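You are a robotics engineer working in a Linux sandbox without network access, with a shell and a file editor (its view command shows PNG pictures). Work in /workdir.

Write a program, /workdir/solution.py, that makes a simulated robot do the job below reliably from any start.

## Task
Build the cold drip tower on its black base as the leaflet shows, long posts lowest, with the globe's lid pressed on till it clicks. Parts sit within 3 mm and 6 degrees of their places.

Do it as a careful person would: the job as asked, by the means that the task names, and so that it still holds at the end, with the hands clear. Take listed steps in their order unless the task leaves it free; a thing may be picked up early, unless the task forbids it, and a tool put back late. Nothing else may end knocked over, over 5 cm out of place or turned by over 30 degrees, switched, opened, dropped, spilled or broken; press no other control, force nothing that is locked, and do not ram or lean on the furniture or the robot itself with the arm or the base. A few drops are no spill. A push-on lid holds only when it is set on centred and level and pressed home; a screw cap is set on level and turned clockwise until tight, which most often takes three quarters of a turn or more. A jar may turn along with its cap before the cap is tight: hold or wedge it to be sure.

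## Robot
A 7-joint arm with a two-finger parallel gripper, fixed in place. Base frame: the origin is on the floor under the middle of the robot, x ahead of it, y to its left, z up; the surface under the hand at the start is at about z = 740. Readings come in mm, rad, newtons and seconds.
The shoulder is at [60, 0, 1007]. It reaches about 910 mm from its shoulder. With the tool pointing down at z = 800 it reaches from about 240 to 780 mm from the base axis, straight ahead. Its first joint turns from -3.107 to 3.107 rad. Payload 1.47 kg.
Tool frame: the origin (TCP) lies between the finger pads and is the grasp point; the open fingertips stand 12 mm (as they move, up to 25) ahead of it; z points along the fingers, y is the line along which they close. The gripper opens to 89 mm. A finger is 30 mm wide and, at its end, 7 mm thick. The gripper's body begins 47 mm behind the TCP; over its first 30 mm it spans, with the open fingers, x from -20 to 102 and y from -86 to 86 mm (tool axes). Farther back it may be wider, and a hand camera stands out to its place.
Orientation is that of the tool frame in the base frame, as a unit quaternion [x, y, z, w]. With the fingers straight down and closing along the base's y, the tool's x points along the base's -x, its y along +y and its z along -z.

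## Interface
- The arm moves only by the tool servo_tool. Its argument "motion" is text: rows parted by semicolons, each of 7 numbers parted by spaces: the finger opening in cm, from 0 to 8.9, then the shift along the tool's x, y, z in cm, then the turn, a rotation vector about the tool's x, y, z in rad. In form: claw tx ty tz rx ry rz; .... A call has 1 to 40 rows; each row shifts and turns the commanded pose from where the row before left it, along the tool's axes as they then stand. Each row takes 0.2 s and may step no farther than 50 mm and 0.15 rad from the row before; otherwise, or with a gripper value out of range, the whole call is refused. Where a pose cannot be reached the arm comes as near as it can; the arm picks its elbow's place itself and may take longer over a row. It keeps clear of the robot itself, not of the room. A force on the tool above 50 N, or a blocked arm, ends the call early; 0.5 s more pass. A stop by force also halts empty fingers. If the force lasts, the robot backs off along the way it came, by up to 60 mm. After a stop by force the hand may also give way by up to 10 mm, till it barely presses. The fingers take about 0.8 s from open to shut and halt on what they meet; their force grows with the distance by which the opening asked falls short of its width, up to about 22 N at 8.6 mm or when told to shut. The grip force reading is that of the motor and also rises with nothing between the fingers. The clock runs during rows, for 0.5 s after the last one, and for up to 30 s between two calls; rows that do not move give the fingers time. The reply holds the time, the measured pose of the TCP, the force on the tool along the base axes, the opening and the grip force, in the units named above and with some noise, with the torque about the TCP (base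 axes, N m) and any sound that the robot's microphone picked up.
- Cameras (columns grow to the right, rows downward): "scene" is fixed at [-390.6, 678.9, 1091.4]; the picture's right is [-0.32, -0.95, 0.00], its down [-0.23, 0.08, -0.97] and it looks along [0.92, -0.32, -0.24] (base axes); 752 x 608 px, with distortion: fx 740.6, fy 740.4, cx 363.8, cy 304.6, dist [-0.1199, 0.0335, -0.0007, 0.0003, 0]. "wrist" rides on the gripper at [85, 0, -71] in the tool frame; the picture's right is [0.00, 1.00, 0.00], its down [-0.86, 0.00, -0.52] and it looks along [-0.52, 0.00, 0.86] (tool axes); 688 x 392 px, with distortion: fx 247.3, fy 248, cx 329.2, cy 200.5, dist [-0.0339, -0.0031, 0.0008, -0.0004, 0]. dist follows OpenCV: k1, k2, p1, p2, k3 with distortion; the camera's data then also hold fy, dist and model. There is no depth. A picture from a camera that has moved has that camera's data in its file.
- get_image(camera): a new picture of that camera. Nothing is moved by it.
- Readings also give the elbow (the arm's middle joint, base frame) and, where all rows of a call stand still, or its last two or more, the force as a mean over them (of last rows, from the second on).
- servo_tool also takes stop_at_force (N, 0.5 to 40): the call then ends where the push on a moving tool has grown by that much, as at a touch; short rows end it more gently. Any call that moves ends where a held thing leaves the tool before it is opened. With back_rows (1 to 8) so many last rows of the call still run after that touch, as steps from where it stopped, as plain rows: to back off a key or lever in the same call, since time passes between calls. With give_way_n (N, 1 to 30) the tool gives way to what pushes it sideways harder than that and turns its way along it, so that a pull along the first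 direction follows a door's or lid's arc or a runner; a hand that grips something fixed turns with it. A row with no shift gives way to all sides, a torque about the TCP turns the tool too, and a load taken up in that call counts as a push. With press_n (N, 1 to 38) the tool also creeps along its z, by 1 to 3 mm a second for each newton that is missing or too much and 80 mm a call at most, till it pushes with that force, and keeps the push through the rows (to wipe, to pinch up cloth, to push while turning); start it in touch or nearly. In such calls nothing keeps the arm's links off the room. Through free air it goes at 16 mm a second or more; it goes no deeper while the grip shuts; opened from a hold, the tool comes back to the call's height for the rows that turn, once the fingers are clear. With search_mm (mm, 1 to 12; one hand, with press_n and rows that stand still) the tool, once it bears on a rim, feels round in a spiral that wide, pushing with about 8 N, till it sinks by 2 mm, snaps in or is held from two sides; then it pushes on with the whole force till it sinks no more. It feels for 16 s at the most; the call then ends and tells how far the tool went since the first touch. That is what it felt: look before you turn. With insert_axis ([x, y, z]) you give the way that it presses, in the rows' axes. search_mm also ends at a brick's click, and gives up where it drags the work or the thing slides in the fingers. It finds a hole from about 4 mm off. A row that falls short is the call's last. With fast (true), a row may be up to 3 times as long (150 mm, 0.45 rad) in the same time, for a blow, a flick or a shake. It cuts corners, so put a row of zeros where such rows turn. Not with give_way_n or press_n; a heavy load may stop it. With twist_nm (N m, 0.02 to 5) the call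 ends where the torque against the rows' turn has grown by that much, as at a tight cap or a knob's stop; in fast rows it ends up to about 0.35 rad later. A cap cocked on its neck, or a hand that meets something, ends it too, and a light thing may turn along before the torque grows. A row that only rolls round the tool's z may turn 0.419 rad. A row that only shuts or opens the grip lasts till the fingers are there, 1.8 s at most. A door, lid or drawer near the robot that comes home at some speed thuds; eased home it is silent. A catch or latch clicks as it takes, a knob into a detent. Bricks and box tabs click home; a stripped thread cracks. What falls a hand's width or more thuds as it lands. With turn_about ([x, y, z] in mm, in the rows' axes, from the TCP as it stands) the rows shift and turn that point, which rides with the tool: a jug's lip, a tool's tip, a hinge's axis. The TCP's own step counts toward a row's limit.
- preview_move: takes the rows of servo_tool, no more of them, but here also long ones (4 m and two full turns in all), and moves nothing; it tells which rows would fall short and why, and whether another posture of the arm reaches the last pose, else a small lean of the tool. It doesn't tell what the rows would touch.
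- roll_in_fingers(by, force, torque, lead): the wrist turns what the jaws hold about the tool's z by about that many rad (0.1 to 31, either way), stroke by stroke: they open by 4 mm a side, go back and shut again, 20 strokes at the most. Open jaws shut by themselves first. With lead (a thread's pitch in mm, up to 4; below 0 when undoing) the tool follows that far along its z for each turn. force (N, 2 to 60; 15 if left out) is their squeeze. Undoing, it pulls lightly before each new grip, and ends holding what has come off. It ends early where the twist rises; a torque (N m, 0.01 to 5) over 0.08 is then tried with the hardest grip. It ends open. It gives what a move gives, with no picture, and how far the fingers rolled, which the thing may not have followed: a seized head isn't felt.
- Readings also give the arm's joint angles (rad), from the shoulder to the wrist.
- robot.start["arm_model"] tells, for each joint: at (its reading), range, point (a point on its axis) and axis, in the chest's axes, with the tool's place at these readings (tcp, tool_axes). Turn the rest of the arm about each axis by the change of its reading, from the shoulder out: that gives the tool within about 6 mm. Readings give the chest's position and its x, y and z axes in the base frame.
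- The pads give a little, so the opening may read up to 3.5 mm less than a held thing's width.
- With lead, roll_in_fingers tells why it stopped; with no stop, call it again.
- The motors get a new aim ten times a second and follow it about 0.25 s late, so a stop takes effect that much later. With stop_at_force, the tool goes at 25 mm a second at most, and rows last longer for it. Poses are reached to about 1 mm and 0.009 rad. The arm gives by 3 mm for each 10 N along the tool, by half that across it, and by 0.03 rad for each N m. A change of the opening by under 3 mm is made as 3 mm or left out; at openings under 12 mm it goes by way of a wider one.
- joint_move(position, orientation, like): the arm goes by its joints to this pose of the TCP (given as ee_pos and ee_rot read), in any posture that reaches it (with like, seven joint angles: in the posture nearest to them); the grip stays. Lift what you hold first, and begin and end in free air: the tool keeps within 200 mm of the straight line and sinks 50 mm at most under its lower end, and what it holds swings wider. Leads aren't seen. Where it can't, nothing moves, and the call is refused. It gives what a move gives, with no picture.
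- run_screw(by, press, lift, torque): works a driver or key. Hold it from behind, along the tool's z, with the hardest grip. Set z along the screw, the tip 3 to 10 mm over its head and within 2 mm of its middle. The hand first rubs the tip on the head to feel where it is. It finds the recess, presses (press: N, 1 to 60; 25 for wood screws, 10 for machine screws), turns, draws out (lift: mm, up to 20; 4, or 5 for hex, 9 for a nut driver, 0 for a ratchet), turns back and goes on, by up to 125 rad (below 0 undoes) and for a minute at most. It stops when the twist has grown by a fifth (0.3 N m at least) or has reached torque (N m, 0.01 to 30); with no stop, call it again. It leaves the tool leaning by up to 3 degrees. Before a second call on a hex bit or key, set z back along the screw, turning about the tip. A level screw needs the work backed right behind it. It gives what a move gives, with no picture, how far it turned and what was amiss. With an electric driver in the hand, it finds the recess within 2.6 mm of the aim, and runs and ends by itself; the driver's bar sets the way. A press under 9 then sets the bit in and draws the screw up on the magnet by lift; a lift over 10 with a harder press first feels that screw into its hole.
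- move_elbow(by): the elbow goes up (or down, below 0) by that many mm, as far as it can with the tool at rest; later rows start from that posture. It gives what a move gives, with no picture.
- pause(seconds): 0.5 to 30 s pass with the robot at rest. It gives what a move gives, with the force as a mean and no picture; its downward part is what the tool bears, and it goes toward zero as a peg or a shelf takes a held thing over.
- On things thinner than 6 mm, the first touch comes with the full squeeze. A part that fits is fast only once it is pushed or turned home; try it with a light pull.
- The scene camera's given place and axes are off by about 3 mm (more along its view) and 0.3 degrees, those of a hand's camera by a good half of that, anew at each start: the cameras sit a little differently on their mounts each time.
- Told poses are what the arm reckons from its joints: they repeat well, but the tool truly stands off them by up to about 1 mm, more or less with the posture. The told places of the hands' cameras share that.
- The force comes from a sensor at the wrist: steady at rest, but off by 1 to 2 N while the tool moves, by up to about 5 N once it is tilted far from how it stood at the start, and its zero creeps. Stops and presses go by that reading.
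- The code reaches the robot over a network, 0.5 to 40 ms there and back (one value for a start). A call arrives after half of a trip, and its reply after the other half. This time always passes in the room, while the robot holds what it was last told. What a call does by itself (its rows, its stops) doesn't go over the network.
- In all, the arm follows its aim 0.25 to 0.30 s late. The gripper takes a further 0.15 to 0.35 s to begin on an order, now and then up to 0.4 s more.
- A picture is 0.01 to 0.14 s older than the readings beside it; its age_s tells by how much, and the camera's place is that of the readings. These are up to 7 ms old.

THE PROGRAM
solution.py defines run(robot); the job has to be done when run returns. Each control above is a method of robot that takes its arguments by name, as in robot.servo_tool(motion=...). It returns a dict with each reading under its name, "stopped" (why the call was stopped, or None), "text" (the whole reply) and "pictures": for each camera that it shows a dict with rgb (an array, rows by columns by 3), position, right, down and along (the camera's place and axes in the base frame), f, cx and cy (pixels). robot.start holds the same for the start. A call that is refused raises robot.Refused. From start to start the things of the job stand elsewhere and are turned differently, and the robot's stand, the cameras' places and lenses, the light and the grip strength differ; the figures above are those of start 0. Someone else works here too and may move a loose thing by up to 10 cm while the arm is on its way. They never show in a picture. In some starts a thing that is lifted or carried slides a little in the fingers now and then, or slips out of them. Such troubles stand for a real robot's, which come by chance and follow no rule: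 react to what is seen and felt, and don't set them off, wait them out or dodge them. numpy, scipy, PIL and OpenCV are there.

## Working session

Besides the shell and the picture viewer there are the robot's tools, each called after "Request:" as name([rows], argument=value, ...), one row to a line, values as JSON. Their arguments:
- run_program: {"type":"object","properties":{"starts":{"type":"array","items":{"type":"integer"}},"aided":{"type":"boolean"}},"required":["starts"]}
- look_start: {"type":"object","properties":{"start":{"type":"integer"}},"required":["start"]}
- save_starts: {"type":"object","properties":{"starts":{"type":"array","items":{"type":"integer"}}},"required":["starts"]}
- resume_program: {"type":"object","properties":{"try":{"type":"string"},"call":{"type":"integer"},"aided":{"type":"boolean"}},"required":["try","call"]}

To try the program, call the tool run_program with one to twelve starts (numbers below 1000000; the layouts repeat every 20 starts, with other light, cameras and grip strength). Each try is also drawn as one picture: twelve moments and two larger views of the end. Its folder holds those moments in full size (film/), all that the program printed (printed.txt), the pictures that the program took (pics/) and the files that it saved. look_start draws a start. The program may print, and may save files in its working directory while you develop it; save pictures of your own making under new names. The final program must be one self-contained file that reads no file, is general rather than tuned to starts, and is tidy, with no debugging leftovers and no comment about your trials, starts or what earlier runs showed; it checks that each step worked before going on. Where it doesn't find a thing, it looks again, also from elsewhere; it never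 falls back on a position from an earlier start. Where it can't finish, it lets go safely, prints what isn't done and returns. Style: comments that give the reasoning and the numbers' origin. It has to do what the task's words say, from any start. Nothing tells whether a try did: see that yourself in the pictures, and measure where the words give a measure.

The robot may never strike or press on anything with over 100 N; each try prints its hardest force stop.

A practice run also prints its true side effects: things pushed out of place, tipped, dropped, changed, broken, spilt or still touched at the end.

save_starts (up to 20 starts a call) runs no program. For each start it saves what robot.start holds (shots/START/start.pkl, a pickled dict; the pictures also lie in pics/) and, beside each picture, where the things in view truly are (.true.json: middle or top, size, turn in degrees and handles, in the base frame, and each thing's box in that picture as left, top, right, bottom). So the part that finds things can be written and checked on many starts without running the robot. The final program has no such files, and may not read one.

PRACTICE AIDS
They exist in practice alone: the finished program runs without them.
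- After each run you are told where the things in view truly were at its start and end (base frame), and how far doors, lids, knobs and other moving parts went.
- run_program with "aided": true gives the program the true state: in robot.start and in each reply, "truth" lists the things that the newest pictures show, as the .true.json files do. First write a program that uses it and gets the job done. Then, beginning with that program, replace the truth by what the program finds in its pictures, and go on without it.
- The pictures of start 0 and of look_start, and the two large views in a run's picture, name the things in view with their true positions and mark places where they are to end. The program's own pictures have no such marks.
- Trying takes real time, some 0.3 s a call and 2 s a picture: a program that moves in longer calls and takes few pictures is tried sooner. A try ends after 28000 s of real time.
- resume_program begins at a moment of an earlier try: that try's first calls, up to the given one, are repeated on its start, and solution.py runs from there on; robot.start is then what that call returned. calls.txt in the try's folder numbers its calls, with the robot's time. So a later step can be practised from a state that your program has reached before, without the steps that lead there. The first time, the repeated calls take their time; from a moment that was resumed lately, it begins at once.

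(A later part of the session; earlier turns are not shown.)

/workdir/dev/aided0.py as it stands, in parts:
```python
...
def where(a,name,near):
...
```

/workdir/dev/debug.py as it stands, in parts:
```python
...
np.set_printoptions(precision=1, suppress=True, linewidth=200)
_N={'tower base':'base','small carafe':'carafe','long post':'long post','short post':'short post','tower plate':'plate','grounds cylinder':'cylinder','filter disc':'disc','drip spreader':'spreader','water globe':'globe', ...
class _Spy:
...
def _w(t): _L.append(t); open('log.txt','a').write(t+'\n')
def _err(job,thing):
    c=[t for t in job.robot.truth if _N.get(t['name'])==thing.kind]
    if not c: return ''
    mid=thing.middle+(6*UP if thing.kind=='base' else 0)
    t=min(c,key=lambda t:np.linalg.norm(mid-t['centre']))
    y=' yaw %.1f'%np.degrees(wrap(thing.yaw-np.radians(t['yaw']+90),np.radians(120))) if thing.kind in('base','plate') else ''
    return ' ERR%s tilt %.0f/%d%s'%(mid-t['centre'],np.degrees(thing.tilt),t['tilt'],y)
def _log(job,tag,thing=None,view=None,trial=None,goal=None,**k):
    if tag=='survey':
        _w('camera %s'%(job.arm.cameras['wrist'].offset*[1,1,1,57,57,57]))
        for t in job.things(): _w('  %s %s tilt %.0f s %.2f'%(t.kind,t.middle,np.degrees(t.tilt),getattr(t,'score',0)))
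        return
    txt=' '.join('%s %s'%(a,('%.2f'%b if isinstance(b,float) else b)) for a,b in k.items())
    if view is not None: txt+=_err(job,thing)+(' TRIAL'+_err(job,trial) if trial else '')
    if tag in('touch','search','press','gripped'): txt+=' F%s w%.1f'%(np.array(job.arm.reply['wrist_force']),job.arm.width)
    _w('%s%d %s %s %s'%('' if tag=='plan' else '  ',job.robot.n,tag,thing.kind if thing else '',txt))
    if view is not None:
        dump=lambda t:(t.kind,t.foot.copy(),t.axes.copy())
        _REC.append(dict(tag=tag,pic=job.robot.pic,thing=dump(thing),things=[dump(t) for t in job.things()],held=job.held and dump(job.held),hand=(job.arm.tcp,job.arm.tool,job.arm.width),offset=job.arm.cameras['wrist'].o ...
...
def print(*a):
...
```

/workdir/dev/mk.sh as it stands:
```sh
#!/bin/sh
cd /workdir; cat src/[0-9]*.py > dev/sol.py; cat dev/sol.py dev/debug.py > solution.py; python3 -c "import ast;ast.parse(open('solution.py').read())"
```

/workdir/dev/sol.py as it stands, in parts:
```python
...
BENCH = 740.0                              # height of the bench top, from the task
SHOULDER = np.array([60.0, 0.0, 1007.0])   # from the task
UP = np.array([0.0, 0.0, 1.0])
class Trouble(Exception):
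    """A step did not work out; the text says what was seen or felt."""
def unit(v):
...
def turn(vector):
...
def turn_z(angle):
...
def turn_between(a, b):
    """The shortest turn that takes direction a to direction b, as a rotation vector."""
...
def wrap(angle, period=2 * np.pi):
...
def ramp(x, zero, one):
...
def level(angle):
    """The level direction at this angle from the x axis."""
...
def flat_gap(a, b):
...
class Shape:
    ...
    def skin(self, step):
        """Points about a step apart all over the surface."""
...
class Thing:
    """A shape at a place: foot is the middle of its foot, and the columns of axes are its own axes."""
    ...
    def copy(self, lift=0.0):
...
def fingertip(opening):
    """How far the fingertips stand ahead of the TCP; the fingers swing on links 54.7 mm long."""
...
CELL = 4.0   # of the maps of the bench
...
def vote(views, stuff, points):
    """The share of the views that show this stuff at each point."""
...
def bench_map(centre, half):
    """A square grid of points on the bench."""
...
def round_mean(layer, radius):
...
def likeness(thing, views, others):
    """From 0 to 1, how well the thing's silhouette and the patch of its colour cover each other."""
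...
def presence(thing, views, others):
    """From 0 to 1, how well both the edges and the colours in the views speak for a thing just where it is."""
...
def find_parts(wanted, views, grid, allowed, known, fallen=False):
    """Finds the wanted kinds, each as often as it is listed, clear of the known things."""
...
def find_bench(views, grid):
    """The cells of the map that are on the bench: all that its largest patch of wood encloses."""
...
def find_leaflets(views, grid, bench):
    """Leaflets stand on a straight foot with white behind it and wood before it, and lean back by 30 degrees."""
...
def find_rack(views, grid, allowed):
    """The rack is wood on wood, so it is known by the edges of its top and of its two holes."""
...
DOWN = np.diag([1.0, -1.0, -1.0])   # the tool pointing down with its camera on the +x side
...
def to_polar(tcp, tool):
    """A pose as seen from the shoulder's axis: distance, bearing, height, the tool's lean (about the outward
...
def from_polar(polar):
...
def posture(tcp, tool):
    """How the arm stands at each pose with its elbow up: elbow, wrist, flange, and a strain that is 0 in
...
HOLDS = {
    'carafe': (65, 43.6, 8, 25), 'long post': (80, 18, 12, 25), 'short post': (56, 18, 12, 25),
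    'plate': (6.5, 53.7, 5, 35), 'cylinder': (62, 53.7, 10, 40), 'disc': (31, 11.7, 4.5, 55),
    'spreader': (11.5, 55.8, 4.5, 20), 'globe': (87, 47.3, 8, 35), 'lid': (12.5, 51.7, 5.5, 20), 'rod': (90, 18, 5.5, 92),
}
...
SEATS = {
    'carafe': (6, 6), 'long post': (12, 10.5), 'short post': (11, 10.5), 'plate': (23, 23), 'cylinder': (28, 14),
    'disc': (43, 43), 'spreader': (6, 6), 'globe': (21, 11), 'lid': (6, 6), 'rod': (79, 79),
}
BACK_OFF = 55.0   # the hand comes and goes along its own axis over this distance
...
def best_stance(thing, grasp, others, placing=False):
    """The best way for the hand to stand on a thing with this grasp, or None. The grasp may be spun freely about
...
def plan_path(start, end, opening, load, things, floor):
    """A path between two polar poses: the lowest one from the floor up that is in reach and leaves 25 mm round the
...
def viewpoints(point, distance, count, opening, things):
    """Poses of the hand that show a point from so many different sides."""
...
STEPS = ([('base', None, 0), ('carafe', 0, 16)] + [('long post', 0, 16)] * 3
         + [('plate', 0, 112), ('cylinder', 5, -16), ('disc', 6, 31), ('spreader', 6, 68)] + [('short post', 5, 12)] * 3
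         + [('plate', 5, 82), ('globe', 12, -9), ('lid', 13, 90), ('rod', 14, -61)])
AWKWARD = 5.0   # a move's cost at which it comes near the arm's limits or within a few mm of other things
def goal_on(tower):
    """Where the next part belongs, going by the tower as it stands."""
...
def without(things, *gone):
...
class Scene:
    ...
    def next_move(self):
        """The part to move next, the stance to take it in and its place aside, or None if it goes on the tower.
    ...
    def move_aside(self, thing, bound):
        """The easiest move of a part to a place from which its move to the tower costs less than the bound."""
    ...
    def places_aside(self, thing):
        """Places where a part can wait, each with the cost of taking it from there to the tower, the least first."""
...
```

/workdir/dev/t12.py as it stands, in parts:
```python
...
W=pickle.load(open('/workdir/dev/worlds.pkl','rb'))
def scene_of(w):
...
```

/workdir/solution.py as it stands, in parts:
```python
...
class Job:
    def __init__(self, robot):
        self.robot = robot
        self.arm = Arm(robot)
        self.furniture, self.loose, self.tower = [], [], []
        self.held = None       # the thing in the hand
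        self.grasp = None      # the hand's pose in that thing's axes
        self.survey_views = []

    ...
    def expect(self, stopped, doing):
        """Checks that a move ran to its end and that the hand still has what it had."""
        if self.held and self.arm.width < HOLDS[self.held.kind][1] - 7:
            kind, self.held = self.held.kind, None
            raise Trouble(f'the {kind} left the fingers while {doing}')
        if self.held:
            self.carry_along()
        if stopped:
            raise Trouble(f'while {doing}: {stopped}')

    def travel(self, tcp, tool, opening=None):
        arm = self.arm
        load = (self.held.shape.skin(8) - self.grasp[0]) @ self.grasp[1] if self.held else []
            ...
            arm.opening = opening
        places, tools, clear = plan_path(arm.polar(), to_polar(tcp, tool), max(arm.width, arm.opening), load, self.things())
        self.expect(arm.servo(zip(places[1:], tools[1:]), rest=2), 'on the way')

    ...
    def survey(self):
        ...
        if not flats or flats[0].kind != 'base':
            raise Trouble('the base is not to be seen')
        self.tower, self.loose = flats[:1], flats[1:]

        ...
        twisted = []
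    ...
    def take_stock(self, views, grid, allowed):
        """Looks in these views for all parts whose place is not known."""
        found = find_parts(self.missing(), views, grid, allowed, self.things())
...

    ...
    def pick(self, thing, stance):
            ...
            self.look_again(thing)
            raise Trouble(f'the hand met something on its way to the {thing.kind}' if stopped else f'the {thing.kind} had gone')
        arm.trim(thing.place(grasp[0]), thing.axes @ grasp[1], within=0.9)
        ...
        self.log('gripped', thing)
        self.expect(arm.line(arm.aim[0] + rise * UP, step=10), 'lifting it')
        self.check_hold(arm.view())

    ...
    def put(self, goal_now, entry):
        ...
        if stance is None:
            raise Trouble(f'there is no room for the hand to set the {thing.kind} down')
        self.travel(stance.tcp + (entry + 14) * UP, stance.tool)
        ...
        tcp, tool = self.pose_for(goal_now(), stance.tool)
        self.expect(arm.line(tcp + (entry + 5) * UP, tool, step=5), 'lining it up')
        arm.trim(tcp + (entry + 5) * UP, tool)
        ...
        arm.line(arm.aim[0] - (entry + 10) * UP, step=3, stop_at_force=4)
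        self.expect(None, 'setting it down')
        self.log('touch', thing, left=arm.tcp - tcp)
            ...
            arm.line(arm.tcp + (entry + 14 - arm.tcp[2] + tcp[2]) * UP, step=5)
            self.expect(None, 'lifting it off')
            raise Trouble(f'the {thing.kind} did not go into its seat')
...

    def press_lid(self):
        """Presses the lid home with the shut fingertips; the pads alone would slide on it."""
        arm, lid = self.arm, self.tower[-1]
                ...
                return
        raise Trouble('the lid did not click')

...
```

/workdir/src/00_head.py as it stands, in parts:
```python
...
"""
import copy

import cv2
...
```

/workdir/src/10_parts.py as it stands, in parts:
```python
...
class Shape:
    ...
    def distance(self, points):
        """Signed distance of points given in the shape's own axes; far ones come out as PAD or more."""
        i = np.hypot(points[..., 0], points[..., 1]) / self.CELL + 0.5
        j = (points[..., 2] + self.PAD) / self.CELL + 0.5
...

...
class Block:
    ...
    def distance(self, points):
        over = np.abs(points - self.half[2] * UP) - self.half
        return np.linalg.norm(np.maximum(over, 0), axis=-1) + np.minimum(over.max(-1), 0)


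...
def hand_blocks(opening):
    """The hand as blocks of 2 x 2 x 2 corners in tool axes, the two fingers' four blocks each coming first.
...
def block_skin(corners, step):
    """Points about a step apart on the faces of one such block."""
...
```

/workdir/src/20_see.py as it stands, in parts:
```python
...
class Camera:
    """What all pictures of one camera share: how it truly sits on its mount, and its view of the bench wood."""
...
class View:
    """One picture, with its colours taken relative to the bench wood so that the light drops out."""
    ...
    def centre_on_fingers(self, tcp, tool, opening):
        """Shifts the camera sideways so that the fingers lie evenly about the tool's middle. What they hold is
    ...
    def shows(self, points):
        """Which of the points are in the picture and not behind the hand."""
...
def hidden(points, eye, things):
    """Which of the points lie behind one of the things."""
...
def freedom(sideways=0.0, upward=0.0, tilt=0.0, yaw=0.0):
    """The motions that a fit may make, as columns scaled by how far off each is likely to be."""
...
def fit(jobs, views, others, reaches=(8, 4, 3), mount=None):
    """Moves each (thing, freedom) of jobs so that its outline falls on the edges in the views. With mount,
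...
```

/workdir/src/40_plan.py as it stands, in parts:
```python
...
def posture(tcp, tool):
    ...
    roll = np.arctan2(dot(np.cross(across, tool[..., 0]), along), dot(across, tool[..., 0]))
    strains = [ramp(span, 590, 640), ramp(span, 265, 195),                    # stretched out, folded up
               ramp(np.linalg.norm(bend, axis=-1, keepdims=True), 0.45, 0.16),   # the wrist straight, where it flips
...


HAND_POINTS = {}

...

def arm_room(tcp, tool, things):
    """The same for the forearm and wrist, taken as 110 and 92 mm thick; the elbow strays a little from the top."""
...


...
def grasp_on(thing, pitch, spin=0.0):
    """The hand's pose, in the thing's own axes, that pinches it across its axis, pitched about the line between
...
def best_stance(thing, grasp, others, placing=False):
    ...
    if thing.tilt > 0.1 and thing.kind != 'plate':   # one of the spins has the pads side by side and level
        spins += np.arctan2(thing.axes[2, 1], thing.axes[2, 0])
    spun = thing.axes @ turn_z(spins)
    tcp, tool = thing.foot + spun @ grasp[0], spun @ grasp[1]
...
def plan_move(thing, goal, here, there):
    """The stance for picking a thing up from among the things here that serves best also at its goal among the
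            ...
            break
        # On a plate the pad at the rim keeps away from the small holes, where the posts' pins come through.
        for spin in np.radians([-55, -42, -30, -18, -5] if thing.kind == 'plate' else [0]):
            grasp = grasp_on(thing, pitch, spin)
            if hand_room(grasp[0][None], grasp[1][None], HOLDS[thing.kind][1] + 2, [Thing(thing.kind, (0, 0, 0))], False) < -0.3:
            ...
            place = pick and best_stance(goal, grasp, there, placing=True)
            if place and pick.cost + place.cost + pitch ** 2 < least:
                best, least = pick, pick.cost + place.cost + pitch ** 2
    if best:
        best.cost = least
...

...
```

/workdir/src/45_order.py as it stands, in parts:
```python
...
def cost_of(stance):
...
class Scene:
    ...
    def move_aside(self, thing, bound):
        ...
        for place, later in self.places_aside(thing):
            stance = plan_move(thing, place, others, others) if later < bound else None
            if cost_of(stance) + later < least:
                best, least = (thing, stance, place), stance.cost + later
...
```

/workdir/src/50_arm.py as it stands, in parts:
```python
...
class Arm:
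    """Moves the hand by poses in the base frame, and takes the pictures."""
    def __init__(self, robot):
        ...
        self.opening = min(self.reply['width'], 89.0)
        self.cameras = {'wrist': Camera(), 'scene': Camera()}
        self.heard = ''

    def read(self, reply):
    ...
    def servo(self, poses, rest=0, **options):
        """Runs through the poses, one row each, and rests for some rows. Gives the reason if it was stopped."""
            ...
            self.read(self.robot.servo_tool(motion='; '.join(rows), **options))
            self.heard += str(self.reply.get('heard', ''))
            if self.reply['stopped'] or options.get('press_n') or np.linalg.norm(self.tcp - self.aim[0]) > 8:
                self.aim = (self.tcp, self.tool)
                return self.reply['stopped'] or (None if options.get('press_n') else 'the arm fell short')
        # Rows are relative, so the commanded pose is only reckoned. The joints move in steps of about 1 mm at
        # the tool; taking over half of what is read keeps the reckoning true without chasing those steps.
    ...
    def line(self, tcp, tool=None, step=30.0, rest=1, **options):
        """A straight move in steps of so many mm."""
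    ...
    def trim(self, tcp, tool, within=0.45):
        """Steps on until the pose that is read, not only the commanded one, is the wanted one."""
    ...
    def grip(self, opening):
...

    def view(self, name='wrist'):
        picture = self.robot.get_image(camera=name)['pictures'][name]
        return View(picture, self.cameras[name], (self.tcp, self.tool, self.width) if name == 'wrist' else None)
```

```bash
cd /workdir && cat > src/60_job.py <<'E'
# -------------------------------------------------------------------------------------------- the job

# Where a part is tried next when it bears on a rim, along the hand's x and y. The seats leave 1.3 to 2 mm of
# play, which these rings cover. The pads fix a part along y but not along x, so the hops along x come first.
HOPS = np.concatenate([np.zeros((1, 3)), 1.7 * level(np.radians([0, 180, 60, 240, 120, 300])),
                       3.3 * level(np.radians([0, 180, 30, 210, 330, 150, 60, 240, 300, 120, 90, 270]))])
SEEN, SURE = 0.22, 0.42   # a part scores 0.35 to 0.8 where it is, and under 0.15 where there is nothing


class Job(Scene):
    def __init__(self, robot):
        super().__init__()
        self.arm = Arm(robot)
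        self.held = None       # the thing in the hand
        self.grasp = None      # the hand's pose in that thing's axes
        self.misses = 0        # how often it has failed to go in with this grasp
        self.lost_at = None    # where a part was last known to be before it went missing
        self.dropped = False   # whether parts may lie in ways in which they were not laid out
        self.searches = 0
        self.clicked = False

    # ---- moving about

    def note_grasp(self):
        self.grasp = (self.arm.tcp - self.held.foot) @ self.held.axes, self.held.axes.T @ self.arm.tool

    def expect(self, stopped, doing):
        """Checks that a move ran to its end and that the hand still has what it had."""
        arm, thing = self.arm, self.held
        if thing:
            thing.axes = arm.tool @ self.grasp[1].T
            thing.foot = arm.tcp - thing.axes @ self.grasp[0]
            if arm.width < 4:   # the thinnest thing that the fingers can be left with is a post's 8 mm pin
                self.held, self.lost_at, self.dropped = None, np.r_[thing.foot[:2], BENCH + 20], True
                raise Trouble(f'the {thing.kind} slipped out of the fingers while {doing}')
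        if stopped:
            raise Trouble(f'while {doing}: {stopped}')

    def travel(self, tcp, tool, opening=None):
        """Goes round all that is known. The empty hand also stays over the height of the loose parts, since
        someone may have moved one of them."""
        arm = self.arm
        load = (self.held.shape.skin(8) - self.grasp[0]) @ self.grasp[1] if self.held else []
        if opening is not None and abs(opening - arm.opening) > 2:
            arm.opening = opening
        places, tools, clear = plan_path(arm.polar(), to_polar(tcp, tool), max(arm.width, arm.opening), load,
                                         self.things(), 0 if self.held else BENCH + 135)
        self.log('path', clear=clear, quiet=clear > 8)
        self.expect(arm.servo(zip(places[1:], tools[1:]), rest=2), 'on the way')

    def look_round(self, point, distance, count):
        views = []
        for pose in viewpoints(point, distance, count, 89, self.things()):
            self.travel(*pose, opening=89)
            views.append(self.arm.view())
        return views

    def look_from(self, bearing, stops):
        """Pictures of the bench from high up, at stops given as distance, degrees off the bearing and lean."""
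        height = max([1080] + [thing.foot[2] + thing.shape.height + 60 for thing in self.tower])
        views = []
        for distance, side, lean in stops:
            self.travel(*from_polar([distance, bearing + np.radians(side), height, 0, lean, 0]), opening=89)
            views.append(self.arm.view())
        return views

    def sweep(self, bearing):
        """A near and a far row of pictures that span the arm's share of the bench."""
        return self.look_from(bearing, [(350, side, -0.3) for side in (-30, 0, 30)]
                              + [(570, side, -0.5) for side in (38, 19, 0, -19, -36)])

    # ---- finding the parts

    def find_base(self):
        """The base's bearing from the shoulder."""
        bearing, views = self.arm.polar()[1], []
        grid = bench_map(SHOULDER, 760)
        for sides in ((20, 0, -20), (-50, 50)):
            views += self.look_from(bearing, [(420, side, -0.45) for side in sides])
            self.arm.camera.wood = np.median([view.wood for view in views], 0)
            found = find_parts(['base'], views, grid, find_bench(views, grid), [])
            if found and (found[0].score > SURE or len(views) > 3):
                return to_polar(found[0].foot, DOWN)[1]
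        raise Trouble('the base is not to be seen')

    def survey(self):
        """Finds the bench and all that stands on it, and measures how the wrist camera sits."""
        arm = self.arm
        self.expect(arm.line(np.r_[arm.tcp[:2], max(arm.tcp[2], 1050)]), 'rising')
        self.bearing = self.find_base()
        views = self.sweep(self.bearing)
        arm.camera.wood = np.median([view.wood for view in views], 0)
        self.grid = bench_map(SHOULDER + 480 * level(self.bearing), 680)
        self.bench = find_bench(views, self.grid)
        self.furniture = find_leaflets(views, self.grid, self.bench)
        for leaflet in self.furniture:   # its pictures of the parts are not parts
            under = (self.grid - leaflet.foot) @ turn_z(leaflet.yaw)
            self.bench &= (np.abs(under[..., 0]) > 230) | (under[..., 1] < 0)
        wood = self.bench & (round_mean(vote(views, 'wood', self.grid), 8) > 0.6)
        self.bare = np.dstack([self.grid, CELL * ndimage.distance_transform_edt(wood)])[::4, ::4].reshape(-1, 4)
        racks = find_rack(views, self.grid, self.bench)
        self.furniture += racks
        flats = find_parts(['base', 'plate', 'plate'], views, self.grid, self.bench, self.furniture)
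        if not flats or flats[0].kind != 'base':
            raise Trouble('the base is not to be seen')

        # The camera's error on its mount turns with the hand while the base stays put, so views of the base
        # with the hand twisted three ways tell the two apart.
        over = to_polar(flats[0].foot + 200 * UP, DOWN)
        twisted = []
        for twist in (1.9, 0, -1.9):
            self.travel(*from_polar([min(over[0], 620), over[1], over[2], 0, 0, twist]))
            twisted.append(arm.view())
        fit([(thing, freedom(3, 0, 0, 0.05)) for thing in flats], views + twisted, flats, (5, 3, 3), freedom(1.2, 2.5, 0.003, 0.003))
        for rack in racks:
            fit([(rack, freedom(3, 0, 0, 0.03))], views + twisted, flats)
        self.tower, self.loose = flats[:1], flats[1:]
        self.take_stock(views, self.grid, self.bench)
        for thing in [thing for thing in self.loose if thing.score < SURE or thing.tilt > 0.1]:
            if thing in self.loose:
                self.look_again(thing.middle, thing)

    def missing(self):
        kinds = [kind for kind, _, _ in STEPS]
        for thing in self.tower + self.loose + [self.held] * bool(self.held):
            kinds.remove(thing.kind)
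        return kinds

    def take_stock(self, views, grid, allowed):
        """Looks in these views for all parts whose place is not known."""
        for thing in find_parts(self.missing(), views, grid, allowed, self.things(), self.dropped):
            thing.views, self.foreseen = views, False
            self.loose.append(thing)
            self.log('found', thing, score=thing.score, view=views[-1])
            if thing.kind in ('rod', 'long post', 'short post') and thing.tilt < 0.1 and thing.foot[2] > BENCH + 3:
                stand = Thing(thing.kind.split()[-1] + ' stand', np.r_[thing.foot[:2], BENCH])
                self.furniture = [other for other in self.furniture
                                  if other.kind != stand.kind or flat_gap(other.foot, stand.foot) > 20] + [stand]

    def gone(self, views):
        """The loose things that these views show not to be where they were."""
        things = []
        for thing in self.loose:
            marks = thing.place(thing.shape.skin(12))
            marks = marks[(marks - thing.foot) @ thing.axis >= thing.shape.bare]
            clear = [view for view in views if np.linalg.norm(view.pose()[0] - thing.middle) < 420
                     and (view.shows(marks) & ~hidden(marks, view.pose()[0], self.things(thing))).mean() > 0.75]
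            if clear and likeness(thing, clear, self.things()) < 0.12:
                things.append(thing)
        return things

    def look_again(self, point, doubtful=None):
        """Takes stock anew round a point, out to twice as far as someone may have moved a thing."""
        views = self.look_round(point, 260, 4)
        self.loose = without(self.loose, doubtful, *self.gone(views))
        grid = bench_map(point, 200)
        cells = np.rint((grid - self.grid[0, 0])[..., :2] / CELL).astype(int).clip(0, len(self.grid) - 1)
        self.take_stock(views, grid, self.bench[cells[..., 0], cells[..., 1]])

    def search(self):
        """Looks for missing parts: where one was lost, under glass that leans on something, then all over."""
        if self.lost_at is not None:
            point, self.lost_at = self.lost_at, None
            self.look_again(point)
            return self.check_tower()
        for thing in self.loose:
            move = 0.1 < thing.tilt < 0.8 and thing.shape.stuff == 'glass' and self.move_aside(thing, AWKWARD)
            if move:
                self.lost_at = thing.middle
                return self.carry_out(*move)
        self.searches += 1
        views = self.sweep(self.bearing + 0.16 * (-1) ** self.searches)
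        self.loose = without(self.loose, *self.gone(views))
        self.take_stock(views, self.grid, self.bench)

    # ---- picking up

    def pick(self, thing, stance):
        arm = self.arm
        _, width, _, rise = HOLDS[thing.kind]
        grasp = (stance.tcp - thing.foot) @ thing.axes, thing.axes.T @ stance.tool
        back = -BACK_OFF * stance.tool[:, 2]
        self.travel(stance.tcp + back, stance.tool, stance.opening)

        # A last look measures the thing from close by, and shows if someone has moved it or a neighbour.
        view = arm.view()
        if thing.tilt > 0.1:
            fit([(thing, freedom(1, 1, 0.02, 0.02))], thing.views + [view], self.things(), (3, 3))
        else:
            fit([(thing, freedom(2, 0, 0, 0.02 * (thing.kind == 'plate')))], [view], self.things(), (5, 3))
        there = presence(thing, [view], self.things())
        self.log('seen', thing, there=there, view=view)
        for moved in [thing] if there < SEEN else without(self.gone([view]), thing):
            self.look_again(moved.middle, moved)
            raise Trouble(f'the {moved.kind} was not where it had been seen')

        tcp, tool = thing.place(grasp[0]), thing.axes @ grasp[1]
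        self.expect(arm.line(tcp + 0.8 * back, tool, rest=0), 'reaching for it')
        stopped = arm.line(tcp, tool, step=8, stop_at_force=6)
        if not stopped:
            arm.trim(tcp, tool, within=0.9)
            arm.grip(0)
        if stopped or abs(arm.width - width + 1) > 3:   # the pads give by up to 3.5 mm
            felt = 'the hand met something' if stopped else f'the fingers shut to {arm.width:.0f} mm'
            self.let_go(stance.opening)
            self.look_again(thing.middle, thing)
            raise Trouble(f'{felt} at the {thing.kind}')

        # The pads have brought the thing to the middle between them, and its axis into their plane.
        across = arm.tool[:, 1]
        thing.foot += across * ((arm.tcp - thing.place(grasp[0])) @ across)
        if thing.kind != 'plate':
            thing.axes = turn(turn_between(thing.axis, unit(thing.axis - across * (thing.axis @ across)))) @ thing.axes
            thing.foot -= across * ((thing.foot - arm.tcp) @ across)
        self.loose.remove(thing)
        self.held, self.misses, low = thing, int(thing.tilt > 0.1), arm.aim[0]
        self.note_grasp()
        self.log('gripped', thing)
        self.expect(arm.line(low + rise * UP, step=10), 'lifting it')
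        slid = self.check_hold(arm.view())
        if slid > 6:   # what is left of the grip cannot be trusted, so it goes back where it was
            arm.line(low, step=2, stop_at_force=3)
            self.expect(None, 'setting it back')
            self.let_go(stance.opening)
            self.look_again(thing.middle)
            raise Trouble(f'the {thing.kind} slid {slid:.0f} mm in the fingers')

    def let_go(self, opening):
        self.arm.grip(opening)
        self.held = None
        self.expect(self.arm.line(self.arm.aim[0] - BACK_OFF * self.arm.tool[:, 2], step=12), 'backing off')

    def check_hold(self, view):
        """Sees how far the held thing has slid down between the pads, and takes that over. The picture tells
        a swing to about a degree only, so it is asked for that only if there is reason to expect one."""
        arm, thing = self.arm, self.held
        across = arm.tool[:, 1]
        down = unit(across * across[2] - UP)
        pinch = thing.foot + thing.axis * HOLDS[thing.kind][0]

        def moved(slide, swing):
            spin = turn(swing * across)
            return Thing(thing.kind, pinch + spin @ (thing.foot - pinch) + slide * down, spin @ thing.axes)

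        def worth(slide, swing):   # of two poses that look alike, the one nearer the reckoned one wins
            return presence(moved(slide, swing), [view], self.things()) * (1 - 0.006 * abs(slide) - 0.15 * abs(swing))

        slides = np.arange(-10, 46 if thing.kind.endswith('post') else 25, 2.0)
        swings = np.radians(np.arange(-60, 61, 3)) if self.misses else [0.0]
        slide, swing = max([(slide, 0.0) for slide in slides] + [(0.0, swing) for swing in swings], key=lambda pose: worth(*pose))
        trial = moved(slide * (abs(slide) > 2), swing)
        if self.misses:
            motions = [np.r_[1.5 * down, 0, 0, 0], np.r_[np.cross(across, down), 0, 0, 0],
                       0.04 * np.r_[np.cross(across, trial.middle - pinch), across]]
            fit([(trial, np.array(motions).T)], [view], self.things(), (4, 3))
        if thing.kind == 'plate':
            fit([(trial, freedom(yaw=0.02))], [view], self.things(), (4, 3))
        self.log('hold', thing, slide=slide, swing=np.degrees(swing), there=worth(slide, swing), view=view, trial=trial)
        thing.foot, thing.axes = trial.foot, trial.axes
        self.note_grasp()
        return slide

    # ---- setting down

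    def measure_tower(self, views, spread):
        """Shifts the whole tower by what the views show of its topmost disc, the base or a plate. Tells if
        that disc was there."""
        disc = [thing for thing in self.tower if thing.kind in ('base', 'plate')][-1]
        trial, others = disc.copy(), self.things(disc) + [self.held] * bool(self.held)
        support = fit([(trial, freedom(spread, 0, 0, spread / 200))], views, others, (8, 4, 3) if spread > 2 else (5, 3))[0]
        self.log('tower', disc, support=support, moved=trial.foot - disc.foot, view=views[-1], trial=trial)
        if support > 0.25:
            spin, pivot = trial.axes @ disc.axes.T, disc.foot
            for thing in self.tower:
                thing.foot, thing.axes = trial.foot + spin @ (thing.foot - pivot), spin @ thing.axes
        return support > 0.25

    def lower(self, tcp, tool, start, force=3.0):
        """Lowers the held thing by touch from so high over a pose, and gives the height at which it bears.
        The arm stops 0.3 s late and the pads slide at about 10 N, so it goes slowly where a touch is likely."""
        arm = self.arm
        if start is not None:
            if arm.aim[0][2] < tcp[2] + start - 1:
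                self.expect(arm.line(np.r_[arm.aim[0][:2], tcp[2] + start], step=5, rest=0), 'raising it')
            self.expect(arm.line(tcp + start * UP, tool, step=5), 'lining it up')
            arm.trim(tcp + start * UP, tool)
        heights = [arm.aim[0][2] - tcp[2]]
        while heights[-1] > -7:
            heights.append(heights[-1] - (4 if 10 < heights[-1] < heights[0] - 10 else 1.5))
        stopped = arm.servo([(np.r_[arm.aim[0][:2], tcp[2] + height], arm.aim[1]) for height in heights[1:]], 1, stop_at_force=force)
        self.expect(None, 'setting it down')
        self.log('touch', self.held, left=arm.tcp - tcp)
        if not stopped:
            self.expect(arm.line(tcp + heights[0] * UP, step=5), 'raising it')
            raise Trouble(f'there was nothing under the {self.held.kind} where it was to stand')
        return arm.tcp[2] - tcp[2]

    def seat(self, tcp, tool, entry, rim):
        """Feels the held thing into its seat. Where it bears on the rim it hops to the next spot, since dragging
        would swing it in the fingers. It is in once it gets clearly lower than the rim was reckoned or felt to be."""
        hops = HOPS @ turn_z(np.arctan2(tool[1, 1], tool[0, 1]) + np.pi / 2).T
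        highs, start = [], entry + 5
        for hop in hops:
            highs.append(self.lower(tcp + hop, tool, start))
            # A thing that has slid unseen may be in already, and then has to clear the whole rim before it hops.
            start = highs[-1] + (rim + 2 if highs[-1] < min(16, max(highs) + 3) and rim < 24 else 3)
            if min(highs) < max(rim, *highs, 6) - 3:
                best = np.argmin(highs)
                high = highs[-1] if highs[-1] < highs[best] + 1.5 else self.lower(tcp + hops[best], tool, highs[-1] + 3)
                if high > 2.5:   # in, but rubbing
                    high = self.lower(tcp, tool, None, force=6)
                if high < 12:
                    return
                break
            if not rim:
                break
        self.expect(self.arm.line(np.r_[self.arm.aim[0][:2], tcp[2] + max(highs) + entry + 8], step=5), 'lifting it off')
        raise Trouble(f'the {self.held.kind} did not go into its place')

    def put(self, place):
        """Sets the held thing down at a place aside, or without one on the tower, and checks that it stays."""
        arm, thing = self.arm, self.held
        goal = place or goal_on(self.tower)
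        stance = best_stance(goal, self.grasp, self.things(), placing=True)
        if stance is None:
            self.misses += 2
            raise Trouble(f'there is no room for the hand to set the {thing.kind} down')
        self.travel(stance.tcp + (HOLDS[thing.kind][3] + 8) * UP, stance.tool)
        view = arm.view()
        view.centre_on_fingers(arm.tcp, arm.tool, arm.width)
        self.check_hold(view)
        self.misses += 1
        if not place:
            self.measure_tower([view], 2)
            goal = goal_on(self.tower)

        # The pose nearest to the planned one that has the thing upright, and a plate's holes over the posts.
        axes = stance.tool @ self.grasp[1].T
        axes = turn(turn_between(axes[:, 2], UP)) @ axes
        if thing.kind == 'plate':
            axes = turn_z(wrap(goal.yaw - np.arctan2(axes[1, 0], axes[0, 0]), 2 * np.pi / 3)) @ axes
        entry, rim = SEATS[thing.kind] if goal.foot[2] > BENCH + 1 else (3, 0)
        self.seat(goal.foot + axes @ self.grasp[0], axes @ self.grasp[1], entry, rim)
        self.let_go(stance.opening)

        thing.foot, thing.axes = goal.foot, axes
        if place:
            self.set_aside.append(thing.kind)
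            self.loose.append(thing)
            self.foreseen = False
        else:
            self.tower.append(thing)
            self.check_top()

    def check_top(self):
        """Checks by sight that the newest part is in its seat, and measures how it sits in the seat's play."""
        thing, view = self.tower[-1], self.arm.view()
        trial = thing.copy()
        fit([(trial, freedom(0.5 if thing.shape.stuff == 'glass' else 1, 0, 0, 0.01 * (thing.kind == 'plate')))],
            [view], self.things(thing), (4, 3))
        there = presence(trial, [view], self.things(thing))
        self.log('placed', thing, there=there, view=view, trial=trial)
        if there > (0.33 if thing.shape.stuff in ('glass', 'steel') else 0.45):
            thing.foot, thing.axes = trial.foot, trial.axes
        else:
            self.check_tower()

    def check_tower(self):
        """Looks at the tower from three sides. A newest part that is not in its seat counts as loose again."""
        top = self.tower[-1]
        views = self.look_round(top.middle, 230, 3)
        if not self.measure_tower(views, 5) or len(self.tower) == 1:
            return
        trial = top.copy()
        fit([(trial, freedom(3, 5, 0.1))], views, self.things(top))
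        seated, astray = (presence(thing, views, self.things(top)) for thing in (top, trial))
        self.log('checked', top, seated=seated, astray=astray, view=views[-1], trial=trial)
        off = np.linalg.norm(trial.middle - top.middle) > 4 or trial.tilt > 0.12
        if seated > SEEN and not (off and astray > 1.3 * seated):
            return
        self.tower.pop()
        self.dropped = True
        if astray > SEEN:
            trial.views = views
            self.loose.append(trial)
        else:
            self.lost_at = np.r_[top.foot[:2], BENCH + 20]
        raise Trouble(f'the {top.kind} is not in its seat')

    def press_lid(self):
        """Presses the lid home with the shut fingertips; the pads alone would slide on it."""
        arm, lid = self.arm, self.tower[-1]
        top = lid.foot + lid.shape.height * UP
        spot = to_polar(top, DOWN)
        for lean in np.radians([0, 8, 16, 24, 32]):
            tool = from_polar([*spot[:3], 0, -lean, 0])[1]
            tcp = top - tool @ [-15 * (lean > 0), 0, fingertip(0)]   # a leaning finger touches with its corner
            if posture(tcp + 25 * UP, tool)[3] < 0.7:
                break
        self.travel(tcp + 25 * UP, tool)
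        arm.grip(0)
        for force in (16, 24, 32):   # push fits take up to 30 N
            if not arm.clicks:
                arm.line(tcp + 5 * UP, tool, step=10)
                arm.line(tcp - 14 * UP, tool, step=2, stop_at_force=force)
                self.log('press', lid, left=arm.tcp - tcp)
                arm.line(tcp + 25 * UP, tool, step=10)
        if not arm.clicks:
            self.check_tower()
            raise Trouble('the lid did not click')
        lid.foot[2] -= 1
        self.clicked = True

    # ---- the whole

    def carry_out(self, thing, stance, place):
        self.log('plan', thing, cost=stance.cost, polar=to_polar(stance.tcp, stance.tool), opening=stance.opening, aside=place and place.foot)
        self.pick(thing, stance)
        self.arm.clicks = 0
        self.put(place)

    def put_aside(self):
        """Frees the hand by standing what it holds at the best place that this grasp allows."""
        for place, _ in self.places_aside(self.held):
            if best_stance(place, self.grasp, self.things(), placing=True):
                return self.put(place)
        raise Trouble(f'there is no place to set the {self.held.kind} aside')

    def work_on(self):
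        """Does the next piece of the job, from whatever state the last one has left."""
        due = STEPS[len(self.tower)][0]
        if self.held:
            # After two misses a fresh grasp is more promising than a third try, unless that has failed too.
            return self.put(None) if self.held.kind == due and self.misses % 3 != 2 else self.put_aside()
        if self.tower[-1].kind == 'lid' and not self.clicked:
            return self.press_lid()
        known = any(thing.kind == due for thing in self.loose)
        if self.missing() and (self.lost_at is not None or self.searches < (2 if known else 6)):
            return self.search()
        if not known:
            raise Trouble(f'no {due} is to be seen')
        return self.carry_out(*self.next_move())

    def build(self):
        setbacks = [0] * len(STEPS)
        while len(self.tower) < len(STEPS):
            try:
                self.work_on() if self.tower else self.survey()
            except Trouble as trouble:
                print('Setback:', trouble)
                step = min(len(self.tower), len(STEPS) - 1)
                setbacks[step] += 1
                if setbacks[step] > 7:
                    return

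    def finish(self):
        """Leaves the hand empty and well over everything."""
        arm = self.arm
        if self.held:
            try:
                self.put_aside()
            except Trouble:
                if self.held:   # whatever lies under it takes it, so that it does not fall
                    arm.line(np.r_[arm.aim[0][:2], BENCH], step=4, stop_at_force=4)
                    self.let_go(min(arm.width + 12, 89))
        polar = arm.polar()
        self.travel(*from_polar([380, polar[1], 1150, 0, -0.3, 0]))

    def log(self, *args, **kwargs):
        pass


def run(robot):
    job = Job(robot)
    job.build()
    try:
        job.finish()
    except Trouble as trouble:
        print('The hand could not be drawn back:', trouble)
    left = [kind for kind, _, _ in STEPS[max(len(job.tower), 1):]]
    if left:
        print('Not done. Not on the tower:', ', '.join(left) + ('.' if job.clicked else '. The lid has not clicked.'))
    else:
        print('The tower is built.')
E
python3 - <<'E'
p='/workdir/src/50_arm.py'; s=open(p).read()
s=s.replace("""        self.cameras = {'wrist': Camera(), 'scene': Camera()}
        self.heard = ''
""","""        self.camera = Camera()
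        self.clicks = 0                    # how many the microphone has picked up
""")
s=s.replace("""            self.heard += str(self.reply.get('heard', ''))
            if self.reply['stopped'] or options.get('press_n') or np.linalg.norm(self.tcp - self.aim[0]) > 8:
                self.aim = (self.tcp, self.tool)
                return self.reply['stopped'] or (None if options.get('press_n') else 'the arm fell short')
""","""            self.clicks += any(sound in str(self.reply.get('heard')) for sound in ('snap', 'click'))
            if self.reply['stopped'] or np.linalg.norm(self.tcp - self.aim[0]) > 8:
                self.aim = (self.tcp, self.tool)
                return self.reply['stopped'] or 'the arm fell short'
""")
s=s.replace("""    def view(self, name='wrist'):
        picture = self.robot.get_image(camera=name)['pictures'][name]
        return View(picture, self.cameras[name], (self.tcp, self.tool, self.width) if name == 'wrist' else None)
""","""    def view(self):
        picture = self.robot.get_image(camera='wrist')['pictures']['wrist']
        return View(picture, self.camera, (self.tcp, self.tool, self.width))
""")
open(p,'w').write(s)
p='/workdir/dev/debug.py'; s=open(p).read()
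s=s.replace("job.arm.cameras['wrist']","job.arm.camera").replace("job.robot","job.arm.robot")
s=s.replace("def _log(job,tag,thing=None,view=None,trial=None,goal=None,**k):\n","def _log(job,tag,thing=None,view=None,trial=None,quiet=False,**k):\n    if quiet: return\n")
s=s.replace("""    if tag=='survey':
        _w('camera %s'%(job.arm.camera.offset*[1,1,1,57,57,57]))
        for t in job.things(): _w('  %s %s tilt %.0f s %.2f'%(t.kind,t.middle,np.degrees(t.tilt),getattr(t,'score',0)))
        return
""","""    if tag=='found': k['at']=thing.middle
    if tag=='plan': k['cam']=job.arm.camera.offset[:3]; k['t']=job.arm.reply['clock']; k['cpu']=_time.process_time()
""")
open(p,'w').write(s)
E
cat /tmp/o1.txt /tmp/o2.txt
```

```text
0 68s . . . . . . dis 2.9 spr 1.8 . . . . . . .
1 66s . . . . pla 1.5 . dis 2.9 spr 2.3 . . . . . . .
2 61s . . . . . . dis 2.9 spr 1.6 . . . . . . rod 1.7
3 67s . . . . . . dis 2.9 spr 1.6 . . . . glo 1.7 lid 1.8 .
4 155s ASIDE(rod 0.7 -> [721. -26.]) ASIDE(rod 0.7 -> [721. -26.]) ASIDE(rod 0.7 -> [721. -26.]) ASIDE(disc 3.8 -> [563. -29.]) . . . . . . dis 2.9 spr 1.6 . . . . . . rod 1.7
5 77s . . . . . . dis 3.1 spr 1.7 . . . . . . .
10 72s . . . . . . dis 2.9 spr 1.6 . . . . . . .
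11 88s ASIDE(globe 0.3 -> [644. -16.]) . . . . . . dis 4.2 spr 1.6 . . . . . . .
12 40s . . . . pla 1.7 . dis 3.0 TROUBLE there is no way to take the spreader
13 76s ASIDE(cylinder 7.9 -> [657. -16.]) . . . . . . dis 2.9 spr 1.6 . . . TROUBLE there is no way to take the plate
14 63s . . . . . . dis 2.9 spr 1.6 . . . . . . .
15 67s . . . . . . dis 3.0 spr 1.6 . . . . . . .
16 58s . . . . . . dis 3.0 spr 1.6 . . . . glo 1.6 lid 2.3 rod 1.8
```

```bash
cd /workdir && kill -- -$(cat /tmp/bash_jobs.1000/c5c937705ffd/pid); cat /tmp/o1.txt /tmp/o2.txt | tail -n +7 | cut -c1-200; cd dev; cat > /tmp/a.py <<'E'
import sys; sys.path.insert(0,'/workdir/dev')
from t12 import *
import cProfile,pstats
sc=scene_of(W[13])
for t in sc.things(): print(t.kind,t.middle,round(np.degrees(t.tilt)),to_polar(t.foot,DOWN)[:2]*[1,57.3])
sc=scene_of(W[0])
cProfile.run('sc.next_move()','/tmp/p'); pstats.Stats('/tmp/p').sort_stats('cumtime').print_stats(14)
E
python3 /tmp/a.py | cut -c1-150
```

```text
10 72s . . . . . . dis 2.9 spr 1.6 . . . . . . .
11 88s ASIDE(globe 0.3 -> [644. -16.]) . . . . . . dis 4.2 spr 1.6 . . . . . . .
12 40s . . . . pla 1.7 . dis 3.0 TROUBLE there is no way to take the spreader
13 76s ASIDE(cylinder 7.9 -> [657. -16.]) . . . . . . dis 2.9 spr 1.6 . . . TROUBLE there is no way to take the plate
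14 63s . . . . . . dis 2.9 spr 1.6 . . . . . . .
15 67s . . . . . . dis 3.0 spr 1.6 . . . . . . .
16 58s . . . . . . dis 3.0 spr 1.6 . . . . glo 1.6 lid 2.3 rod 1.8
leaflet [841.45 318.45 876.86] 28 [777.3   20.09]
rack [658. 155. 757.] 0 [617.76  14.53]
post stand [269.66 560.37 751.  ] 0 [598.31  69.49]
post stand [227.52 517.97 751.  ] 0 [544.39  72.08]
post stand [185.  475.4 751. ] 0 [491.56  75.27]
post stand [312.31 518.37 751.  ] 0 [576.51  64.05]
post stand [227.29 433.42 751.  ] 0 [464.58  68.9 ]
post stand [269.76 475.87 751.  ] 0 [520.05  66.22]
rod stand [783.47  -2.58 764.  ] 0 [723.48  -0.2 ]
plate [512.12 607.75 746.  ] 0 [757.48  53.36]
plate [280.07 210.29 746.  ] 0 [304.39  43.7 ]
long post [269.66 560.37 809.5 ] 0 [598.31  69.49]
long post [227.52 517.97 809.5 ] 0 [544.39  72.08]
long post [185.  475.4 809.5] 0 [491.56  75.27]
short post [312.31 518.37 791.  ] 0 [576.51  64.05]
short post [227.29 433.42 791.  ] 0 [464.58  68.9 ]
short post [269.76 475.87 791.  ] 0 [520.05  66.22]
rod [783.47  -2.58 794.  ] 0 [723.48  -0.2 ]
lid [657.23 257.11 749.  ] 0 [650.22  23.29]
spreader [702.78  17.23 748.  ] 0 [643.01   1.54]
disc [615.16 -38.7  757.5 ] 0 [556.51  -3.99]
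carafe [571.53  52.03 777.  ] 0 [514.16   5.81]
globe [353.76 119.68 788.  ] 0 [317.2   22.17]
cylinder [799.05 145.33 768.69] 70 [726.53  12.86]
base [491.19 272.95 748.  ] 0 [510.32  32.34]
Sat Dec 26 15:51:50 2026    /tmp/p

         2700368 function calls (2700360 primitive calls) in 37.869 seconds

   Ordered by: cumulative time
   List reduced from 143 to 14 due to restriction <14>

   ncalls  tottime  percall  cumtime  percall filename:lineno(function)
        1    0.000    0.000   37.869   37.869 {built-in method builtins.exec}
        1    0.000    0.000   37.869   37.869 <string>:1(<module>)
        1    0.001    0.001   37.869   37.869 /workdir/dev/sol.py:1103(next_move)
       15    0.006    0.000   37.839    2.523 /workdir/dev/sol.py:961(plan_move)
      156    0.082    0.001   37.754    0.242 /workdir/dev/sol.py:927(best_stance)
     2075    2.710    0.001   36.218    0.017 /workdir/dev/sol.py:874(hand_room)
     2385    2.154    0.001   33.639    0.014 /workdir/dev/sol.py:862(room)
    10719    5.570    0.001   22.076    0.002 /workdir/dev/sol.py:190(distance)
   201375   14.411    0.000   14.411    0.000 {method 'reduce' of 'numpy.ufunc' objects}
     2333    2.046    0.001    9.091    0.004 /workdir/dev/sol.py:118(distance)
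     6356    0.015    0.000    8.227    0.001 {method 'max' of 'numpy.ndarray' objects}
     8386    6.504    0.001    7.415    0.001 /workdir/dev/sol.py:91(distance)
    13725    0.026    0.000    4.041    0.000 {method 'min' of 'numpy.ndarray' objects}
```

```bash
cd /workdir && python3 - <<'E'
p='src/10_parts.py'; s=open(p).read()
s=s.replace("""        over = np.abs(points - self.half[2] * UP) - self.half
        return np.linalg.norm(np.maximum(over, 0), axis=-1) + np.minimum(over.max(-1), 0)
""","""        x, y, z = np.moveaxis(np.abs(points - self.half[2] * UP) - self.half, -1, 0)
        outside = np.sqrt(np.maximum(x, 0) ** 2 + np.maximum(y, 0) ** 2 + np.maximum(z, 0) ** 2)
        return outside + np.minimum(np.maximum(np.maximum(x, y), z), 0)
""")
s=s.replace("np.hypot(points[..., 0], points[..., 1]) / self.CELL + 0.5","np.sqrt(points[..., 0] ** 2 + points[..., 1] ** 2) / self.CELL + 0.5")
open(p,'w').write(s)
p='src/40_plan.py'; s=open(p).read()
old=s[s.index("HAND_POINTS = {}"):s.index("def arm_room")]
new='''@functools.lru_cache(maxsize=None)
def hand_points(opening):
    """Points on the hand, how far the hand may stand out between them and past its rough model, and the
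    numbers of a few of them, one in each 25 mm cube, that serve for a first rough test."""
    blocks = hand_blocks(opening)
    fine = [index < 8 and index % 4 < 2 for index in range(len(blocks))]
    skins = [block_skin(corners, 5 if near else 10) for corners, near in zip(blocks, fine)]
    points = np.concatenate(skins)
    _, few, cubes = np.unique(points // 25, axis=0, return_index=True, return_inverse=True)
    return points, np.repeat(np.where(fine, 0.0, 2.5), [len(skin) for skin in skins]), few, cubes.ravel()


def room(points, slack, things, bench=True):
    """For each row of points, the least distance to the things and to the bench, less the points' slack."""
    least = (points[..., 2] - BENCH - slack).min(-1) if bench else np.full(points.shape[:-2], 99.0)
    for thing in things:
        least = np.minimum(least, (thing.distance(points) - slack).min(-1))
    return least


def hand_room(tcp, tool, opening, things, bench=True):
    """The same for the hand at each of the poses; it is exact up to 25 mm."""
    points, slack, few, cubes = hand_points(round(2 * opening) / 2)
    least = (tcp[:, 2:] + tool[:, 2] @ points.T - BENCH - slack).min(1) if bench else np.full(len(tcp), 99.0)
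    rough = tcp[:, None] + points[few] @ tool.transpose(0, 2, 1)
    for thing in things:
        close = thing.distance(rough) < 60
        poses, near = close.any(1), close.any(0)[cubes]
        if poses.any():
            placed = tcp[poses, None] + points[near] @ tool[poses].transpose(0, 2, 1)
            least[poses] = np.minimum(least[poses], room(placed, slack[near], [thing], bench=False))
    return least


'''
s=s.replace(old,new); open(p,'w').write(s)
p='src/00_head.py'; s=open(p).read()
s=s.replace("import copy\n","import functools\n"); open(p,'w').write(s)
p='src/45_order.py'; s=open(p).read()
s=s.replace("""            stance = plan_move(thing, place, others, others) if later < bound else None
""","""            useful = later < bound and flat_gap(place.foot, thing.foot) > 30
            stance = plan_move(thing, place, others, others) if useful else None
""")
open(p,'w').write(s)
E
grep -n "copy\.\|import copy" src/*.py; sh dev/mk.sh; cd dev; cat > /tmp/a.py <<'E'
import sys; sys.path.insert(0,'/workdir/dev')
from t12 import *
import cProfile,pstats
sc=scene_of(W[13])
pl=max([t for t in sc.loose if t.kind=='plate'],key=lambda t:t.foot[1])
print('yaw',np.degrees(pl.yaw))
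for deg in range(-40,41,8):
    row=[]
    for spin in [-55,-42,-30,-18,-5,15,30,45]:
        g=grasp_on(pl,np.radians(deg),np.radians(spin))
        own=hand_room(g[0][None],g[1][None],HOLDS['plate'][1]+2,[Thing('plate',(0,0,0))],False)[0]
        st=best_stance(pl,g,sc.things(pl)); row.append('%5.1f/%4.1f'%(own,cost_of(st)))
    print(deg,' '.join(row))
sc=scene_of(W[0])
cProfile.run('sc.next_move()','/tmp/p'); pstats.Stats('/tmp/p').sort_stats('cumtime').print_stats(10)
E
python3 /tmp/a.py | cut -c1-150
```

```text
yaw 110.43332874031009
-40   0.0/ inf   0.0/ inf   0.0/ inf   0.0/ inf   0.0/ inf   0.0/ inf   0.0/ inf   0.0/ inf
-32   0.5/ inf   0.5/ inf   0.5/ inf   0.5/ inf   0.5/ inf   0.5/ inf   0.5/ inf   0.5/ inf
-24  -2.0/ inf  -2.0/ inf  -2.0/ inf  -2.0/ inf  -2.0/ inf  -2.0/ inf  -2.0/ inf  -2.0/ inf
-16  -1.5/ inf  -1.5/ inf  -1.5/ inf  -1.5/ inf  -1.5/ inf  -1.5/ inf  -1.5/ inf  -1.5/ inf
-8  -0.5/ inf  -0.5/ inf  -0.5/ inf  -0.5/ inf  -0.5/ inf  -0.5/ inf  -0.5/ inf  -0.5/ inf
0   0.5/ inf   0.5/ inf   0.5/ inf   0.5/ inf   0.5/ inf   0.5/ inf   0.5/ inf   0.5/ inf
8  -0.5/ inf  -0.5/ inf  -0.5/ inf  -0.5/ inf  -0.5/ inf  -0.5/ inf  -0.5/ inf  -0.5/ inf
16  -1.5/ inf  -1.5/ inf  -1.5/ inf  -1.5/ inf  -1.5/ inf  -1.5/ inf  -1.5/ inf  -1.5/ inf
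24  -2.0/ inf  -2.0/ inf  -2.0/ inf  -2.0/ inf  -2.0/ inf  -2.0/ inf  -2.0/ inf  -2.0/ inf
32   0.5/ inf   0.5/ inf   0.5/ inf   0.5/ inf   0.5/ inf   0.5/ inf   0.5/ inf   0.5/ inf
40   0.0/ inf   0.0/ inf   0.0/ inf   0.0/ inf   0.0/ inf   0.0/ inf   0.0/ inf   0.0/ inf
Sat Dec 26 15:52:31 2026    /tmp/p

         3076252 function calls in 9.979 seconds

   Ordered by: cumulative time
   List reduced from 155 to 10 due to restriction <10>

   ncalls  tottime  percall  cumtime  percall filename:lineno(function)
        1    0.000    0.000    9.979    9.979 {built-in method builtins.exec}
        1    0.000    0.000    9.979    9.979 <string>:1(<module>)
        1    0.000    0.000    9.979    9.979 /workdir/dev/sol.py:1107(next_move)
       15    0.005    0.000    9.953    0.664 /workdir/dev/sol.py:965(plan_move)
      188    0.064    0.000    9.885    0.053 /workdir/dev/sol.py:931(best_stance)
     2517    1.316    0.001    8.116    0.003 /workdir/dev/sol.py:869(hand_room)
    68015    2.058    0.000    6.422    0.000 /workdir/dev/sol.py:191(distance)
    62488    3.090    0.000    3.727    0.000 /workdir/dev/sol.py:91(distance)
     6517    0.108    0.000    1.912    0.000 /workdir/dev/sol.py:861(room)
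      938    0.162    0.000    0.894    0.001 /workdir/dev/sol.py:821(posture)
```

```bash
cd /workdir && python3 - <<'E'
p='src/40_plan.py'; s=open(p).read()
s=s.replace("ramp(span, 590, 640), ramp(span, 265, 195),                    # stretched out, folded up","ramp(span, 590, 645), ramp(span, 265, 195),                    # stretched out, folded up")
s=s.replace("""        # On a plate the pad at the rim keeps away from the small holes, where the posts' pins come through.
        for spin in np.radians([-55, -42, -30, -18, -5] if thing.kind == 'plate' else [0]):
""","""        # A plate is best pinched half way between two of its small holes, where the posts' pins come through.
        for spin in np.radians(np.arange(-90, 30, 12) if thing.kind == 'plate' else [-30]):
""")
s=s.replace("""            if place and pick.cost + place.cost + pitch ** 2 < least:
                best, least = pick, pick.cost + place.cost + pitch ** 2
""","""            cost = pick.cost + place.cost + pitch ** 2 + (spin + np.radians(30)) ** 2 if place else np.inf
            if cost < least:
                best, least = pick, cost
""")
s=s.replace("""        spins += np.arctan2(thing.axes[2, 1], thing.axes[2, 0])
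""","""        spins += np.arctan2(thing.axes[2, 1], thing.axes[2, 0]) - np.arctan2(-grasp[1][0, 1], grasp[1][1, 1])
""")
open(p,'w').write(s)
E
sh dev/mk.sh; cd dev; python3 t12.py 13 4 7 9 6 8 > /tmp/o1.txt 2>&1 & python3 t12.py 11 18 19 14 3 > /tmp/o2.txt 2>&1; wait; cat /tmp/o1.txt /tmp/o2.txt
```

```text
13 21s ASIDE(cylinder 7.9 -> [657. -16.]) . . . . pla 4.2 . dis 3.1 spr 1.7 . . . . . lid 1.7 rod 1.8
4 27s ASIDE(disc 3.5 -> [562.  68.]) . . . . . . dis 3.0 spr 1.7 . . . . . . rod 1.7
7 25s ASIDE(disc 5.4 -> [599. -39.]) . . . . . . dis 3.0 spr 1.8 . . . . . lid 1.7 rod 2.5
9 16s . . . . . . dis 3.4 spr 1.8 . . . . . . .
6 17s . . . . . . dis 3.1 spr 2.3 . . . . . lid 1.7 .
8 16s . . . . . . dis 3.5 spr 1.7 . . . . . lid 4.4 .
11 23s ASIDE(globe 0.5 -> [644. -16.]) . . . . . . dis 4.4 spr 1.6 . . . . . . .
18 19s ASIDE(cylinder 6.3 -> [634. -17.]) . . . . . . dis 3.0 spr 1.7 . . . . . . rod 4.6
19 18s . . . . . . dis 3.1 spr 1.8 . . . . glo 1.5 . rod 1.7
14 17s . . . . . . dis 3.1 spr 1.7 . . . . . . .
3 17s . . . . . . dis 3.1 spr 1.7 . . . . glo 1.7 lid 1.8 .
```

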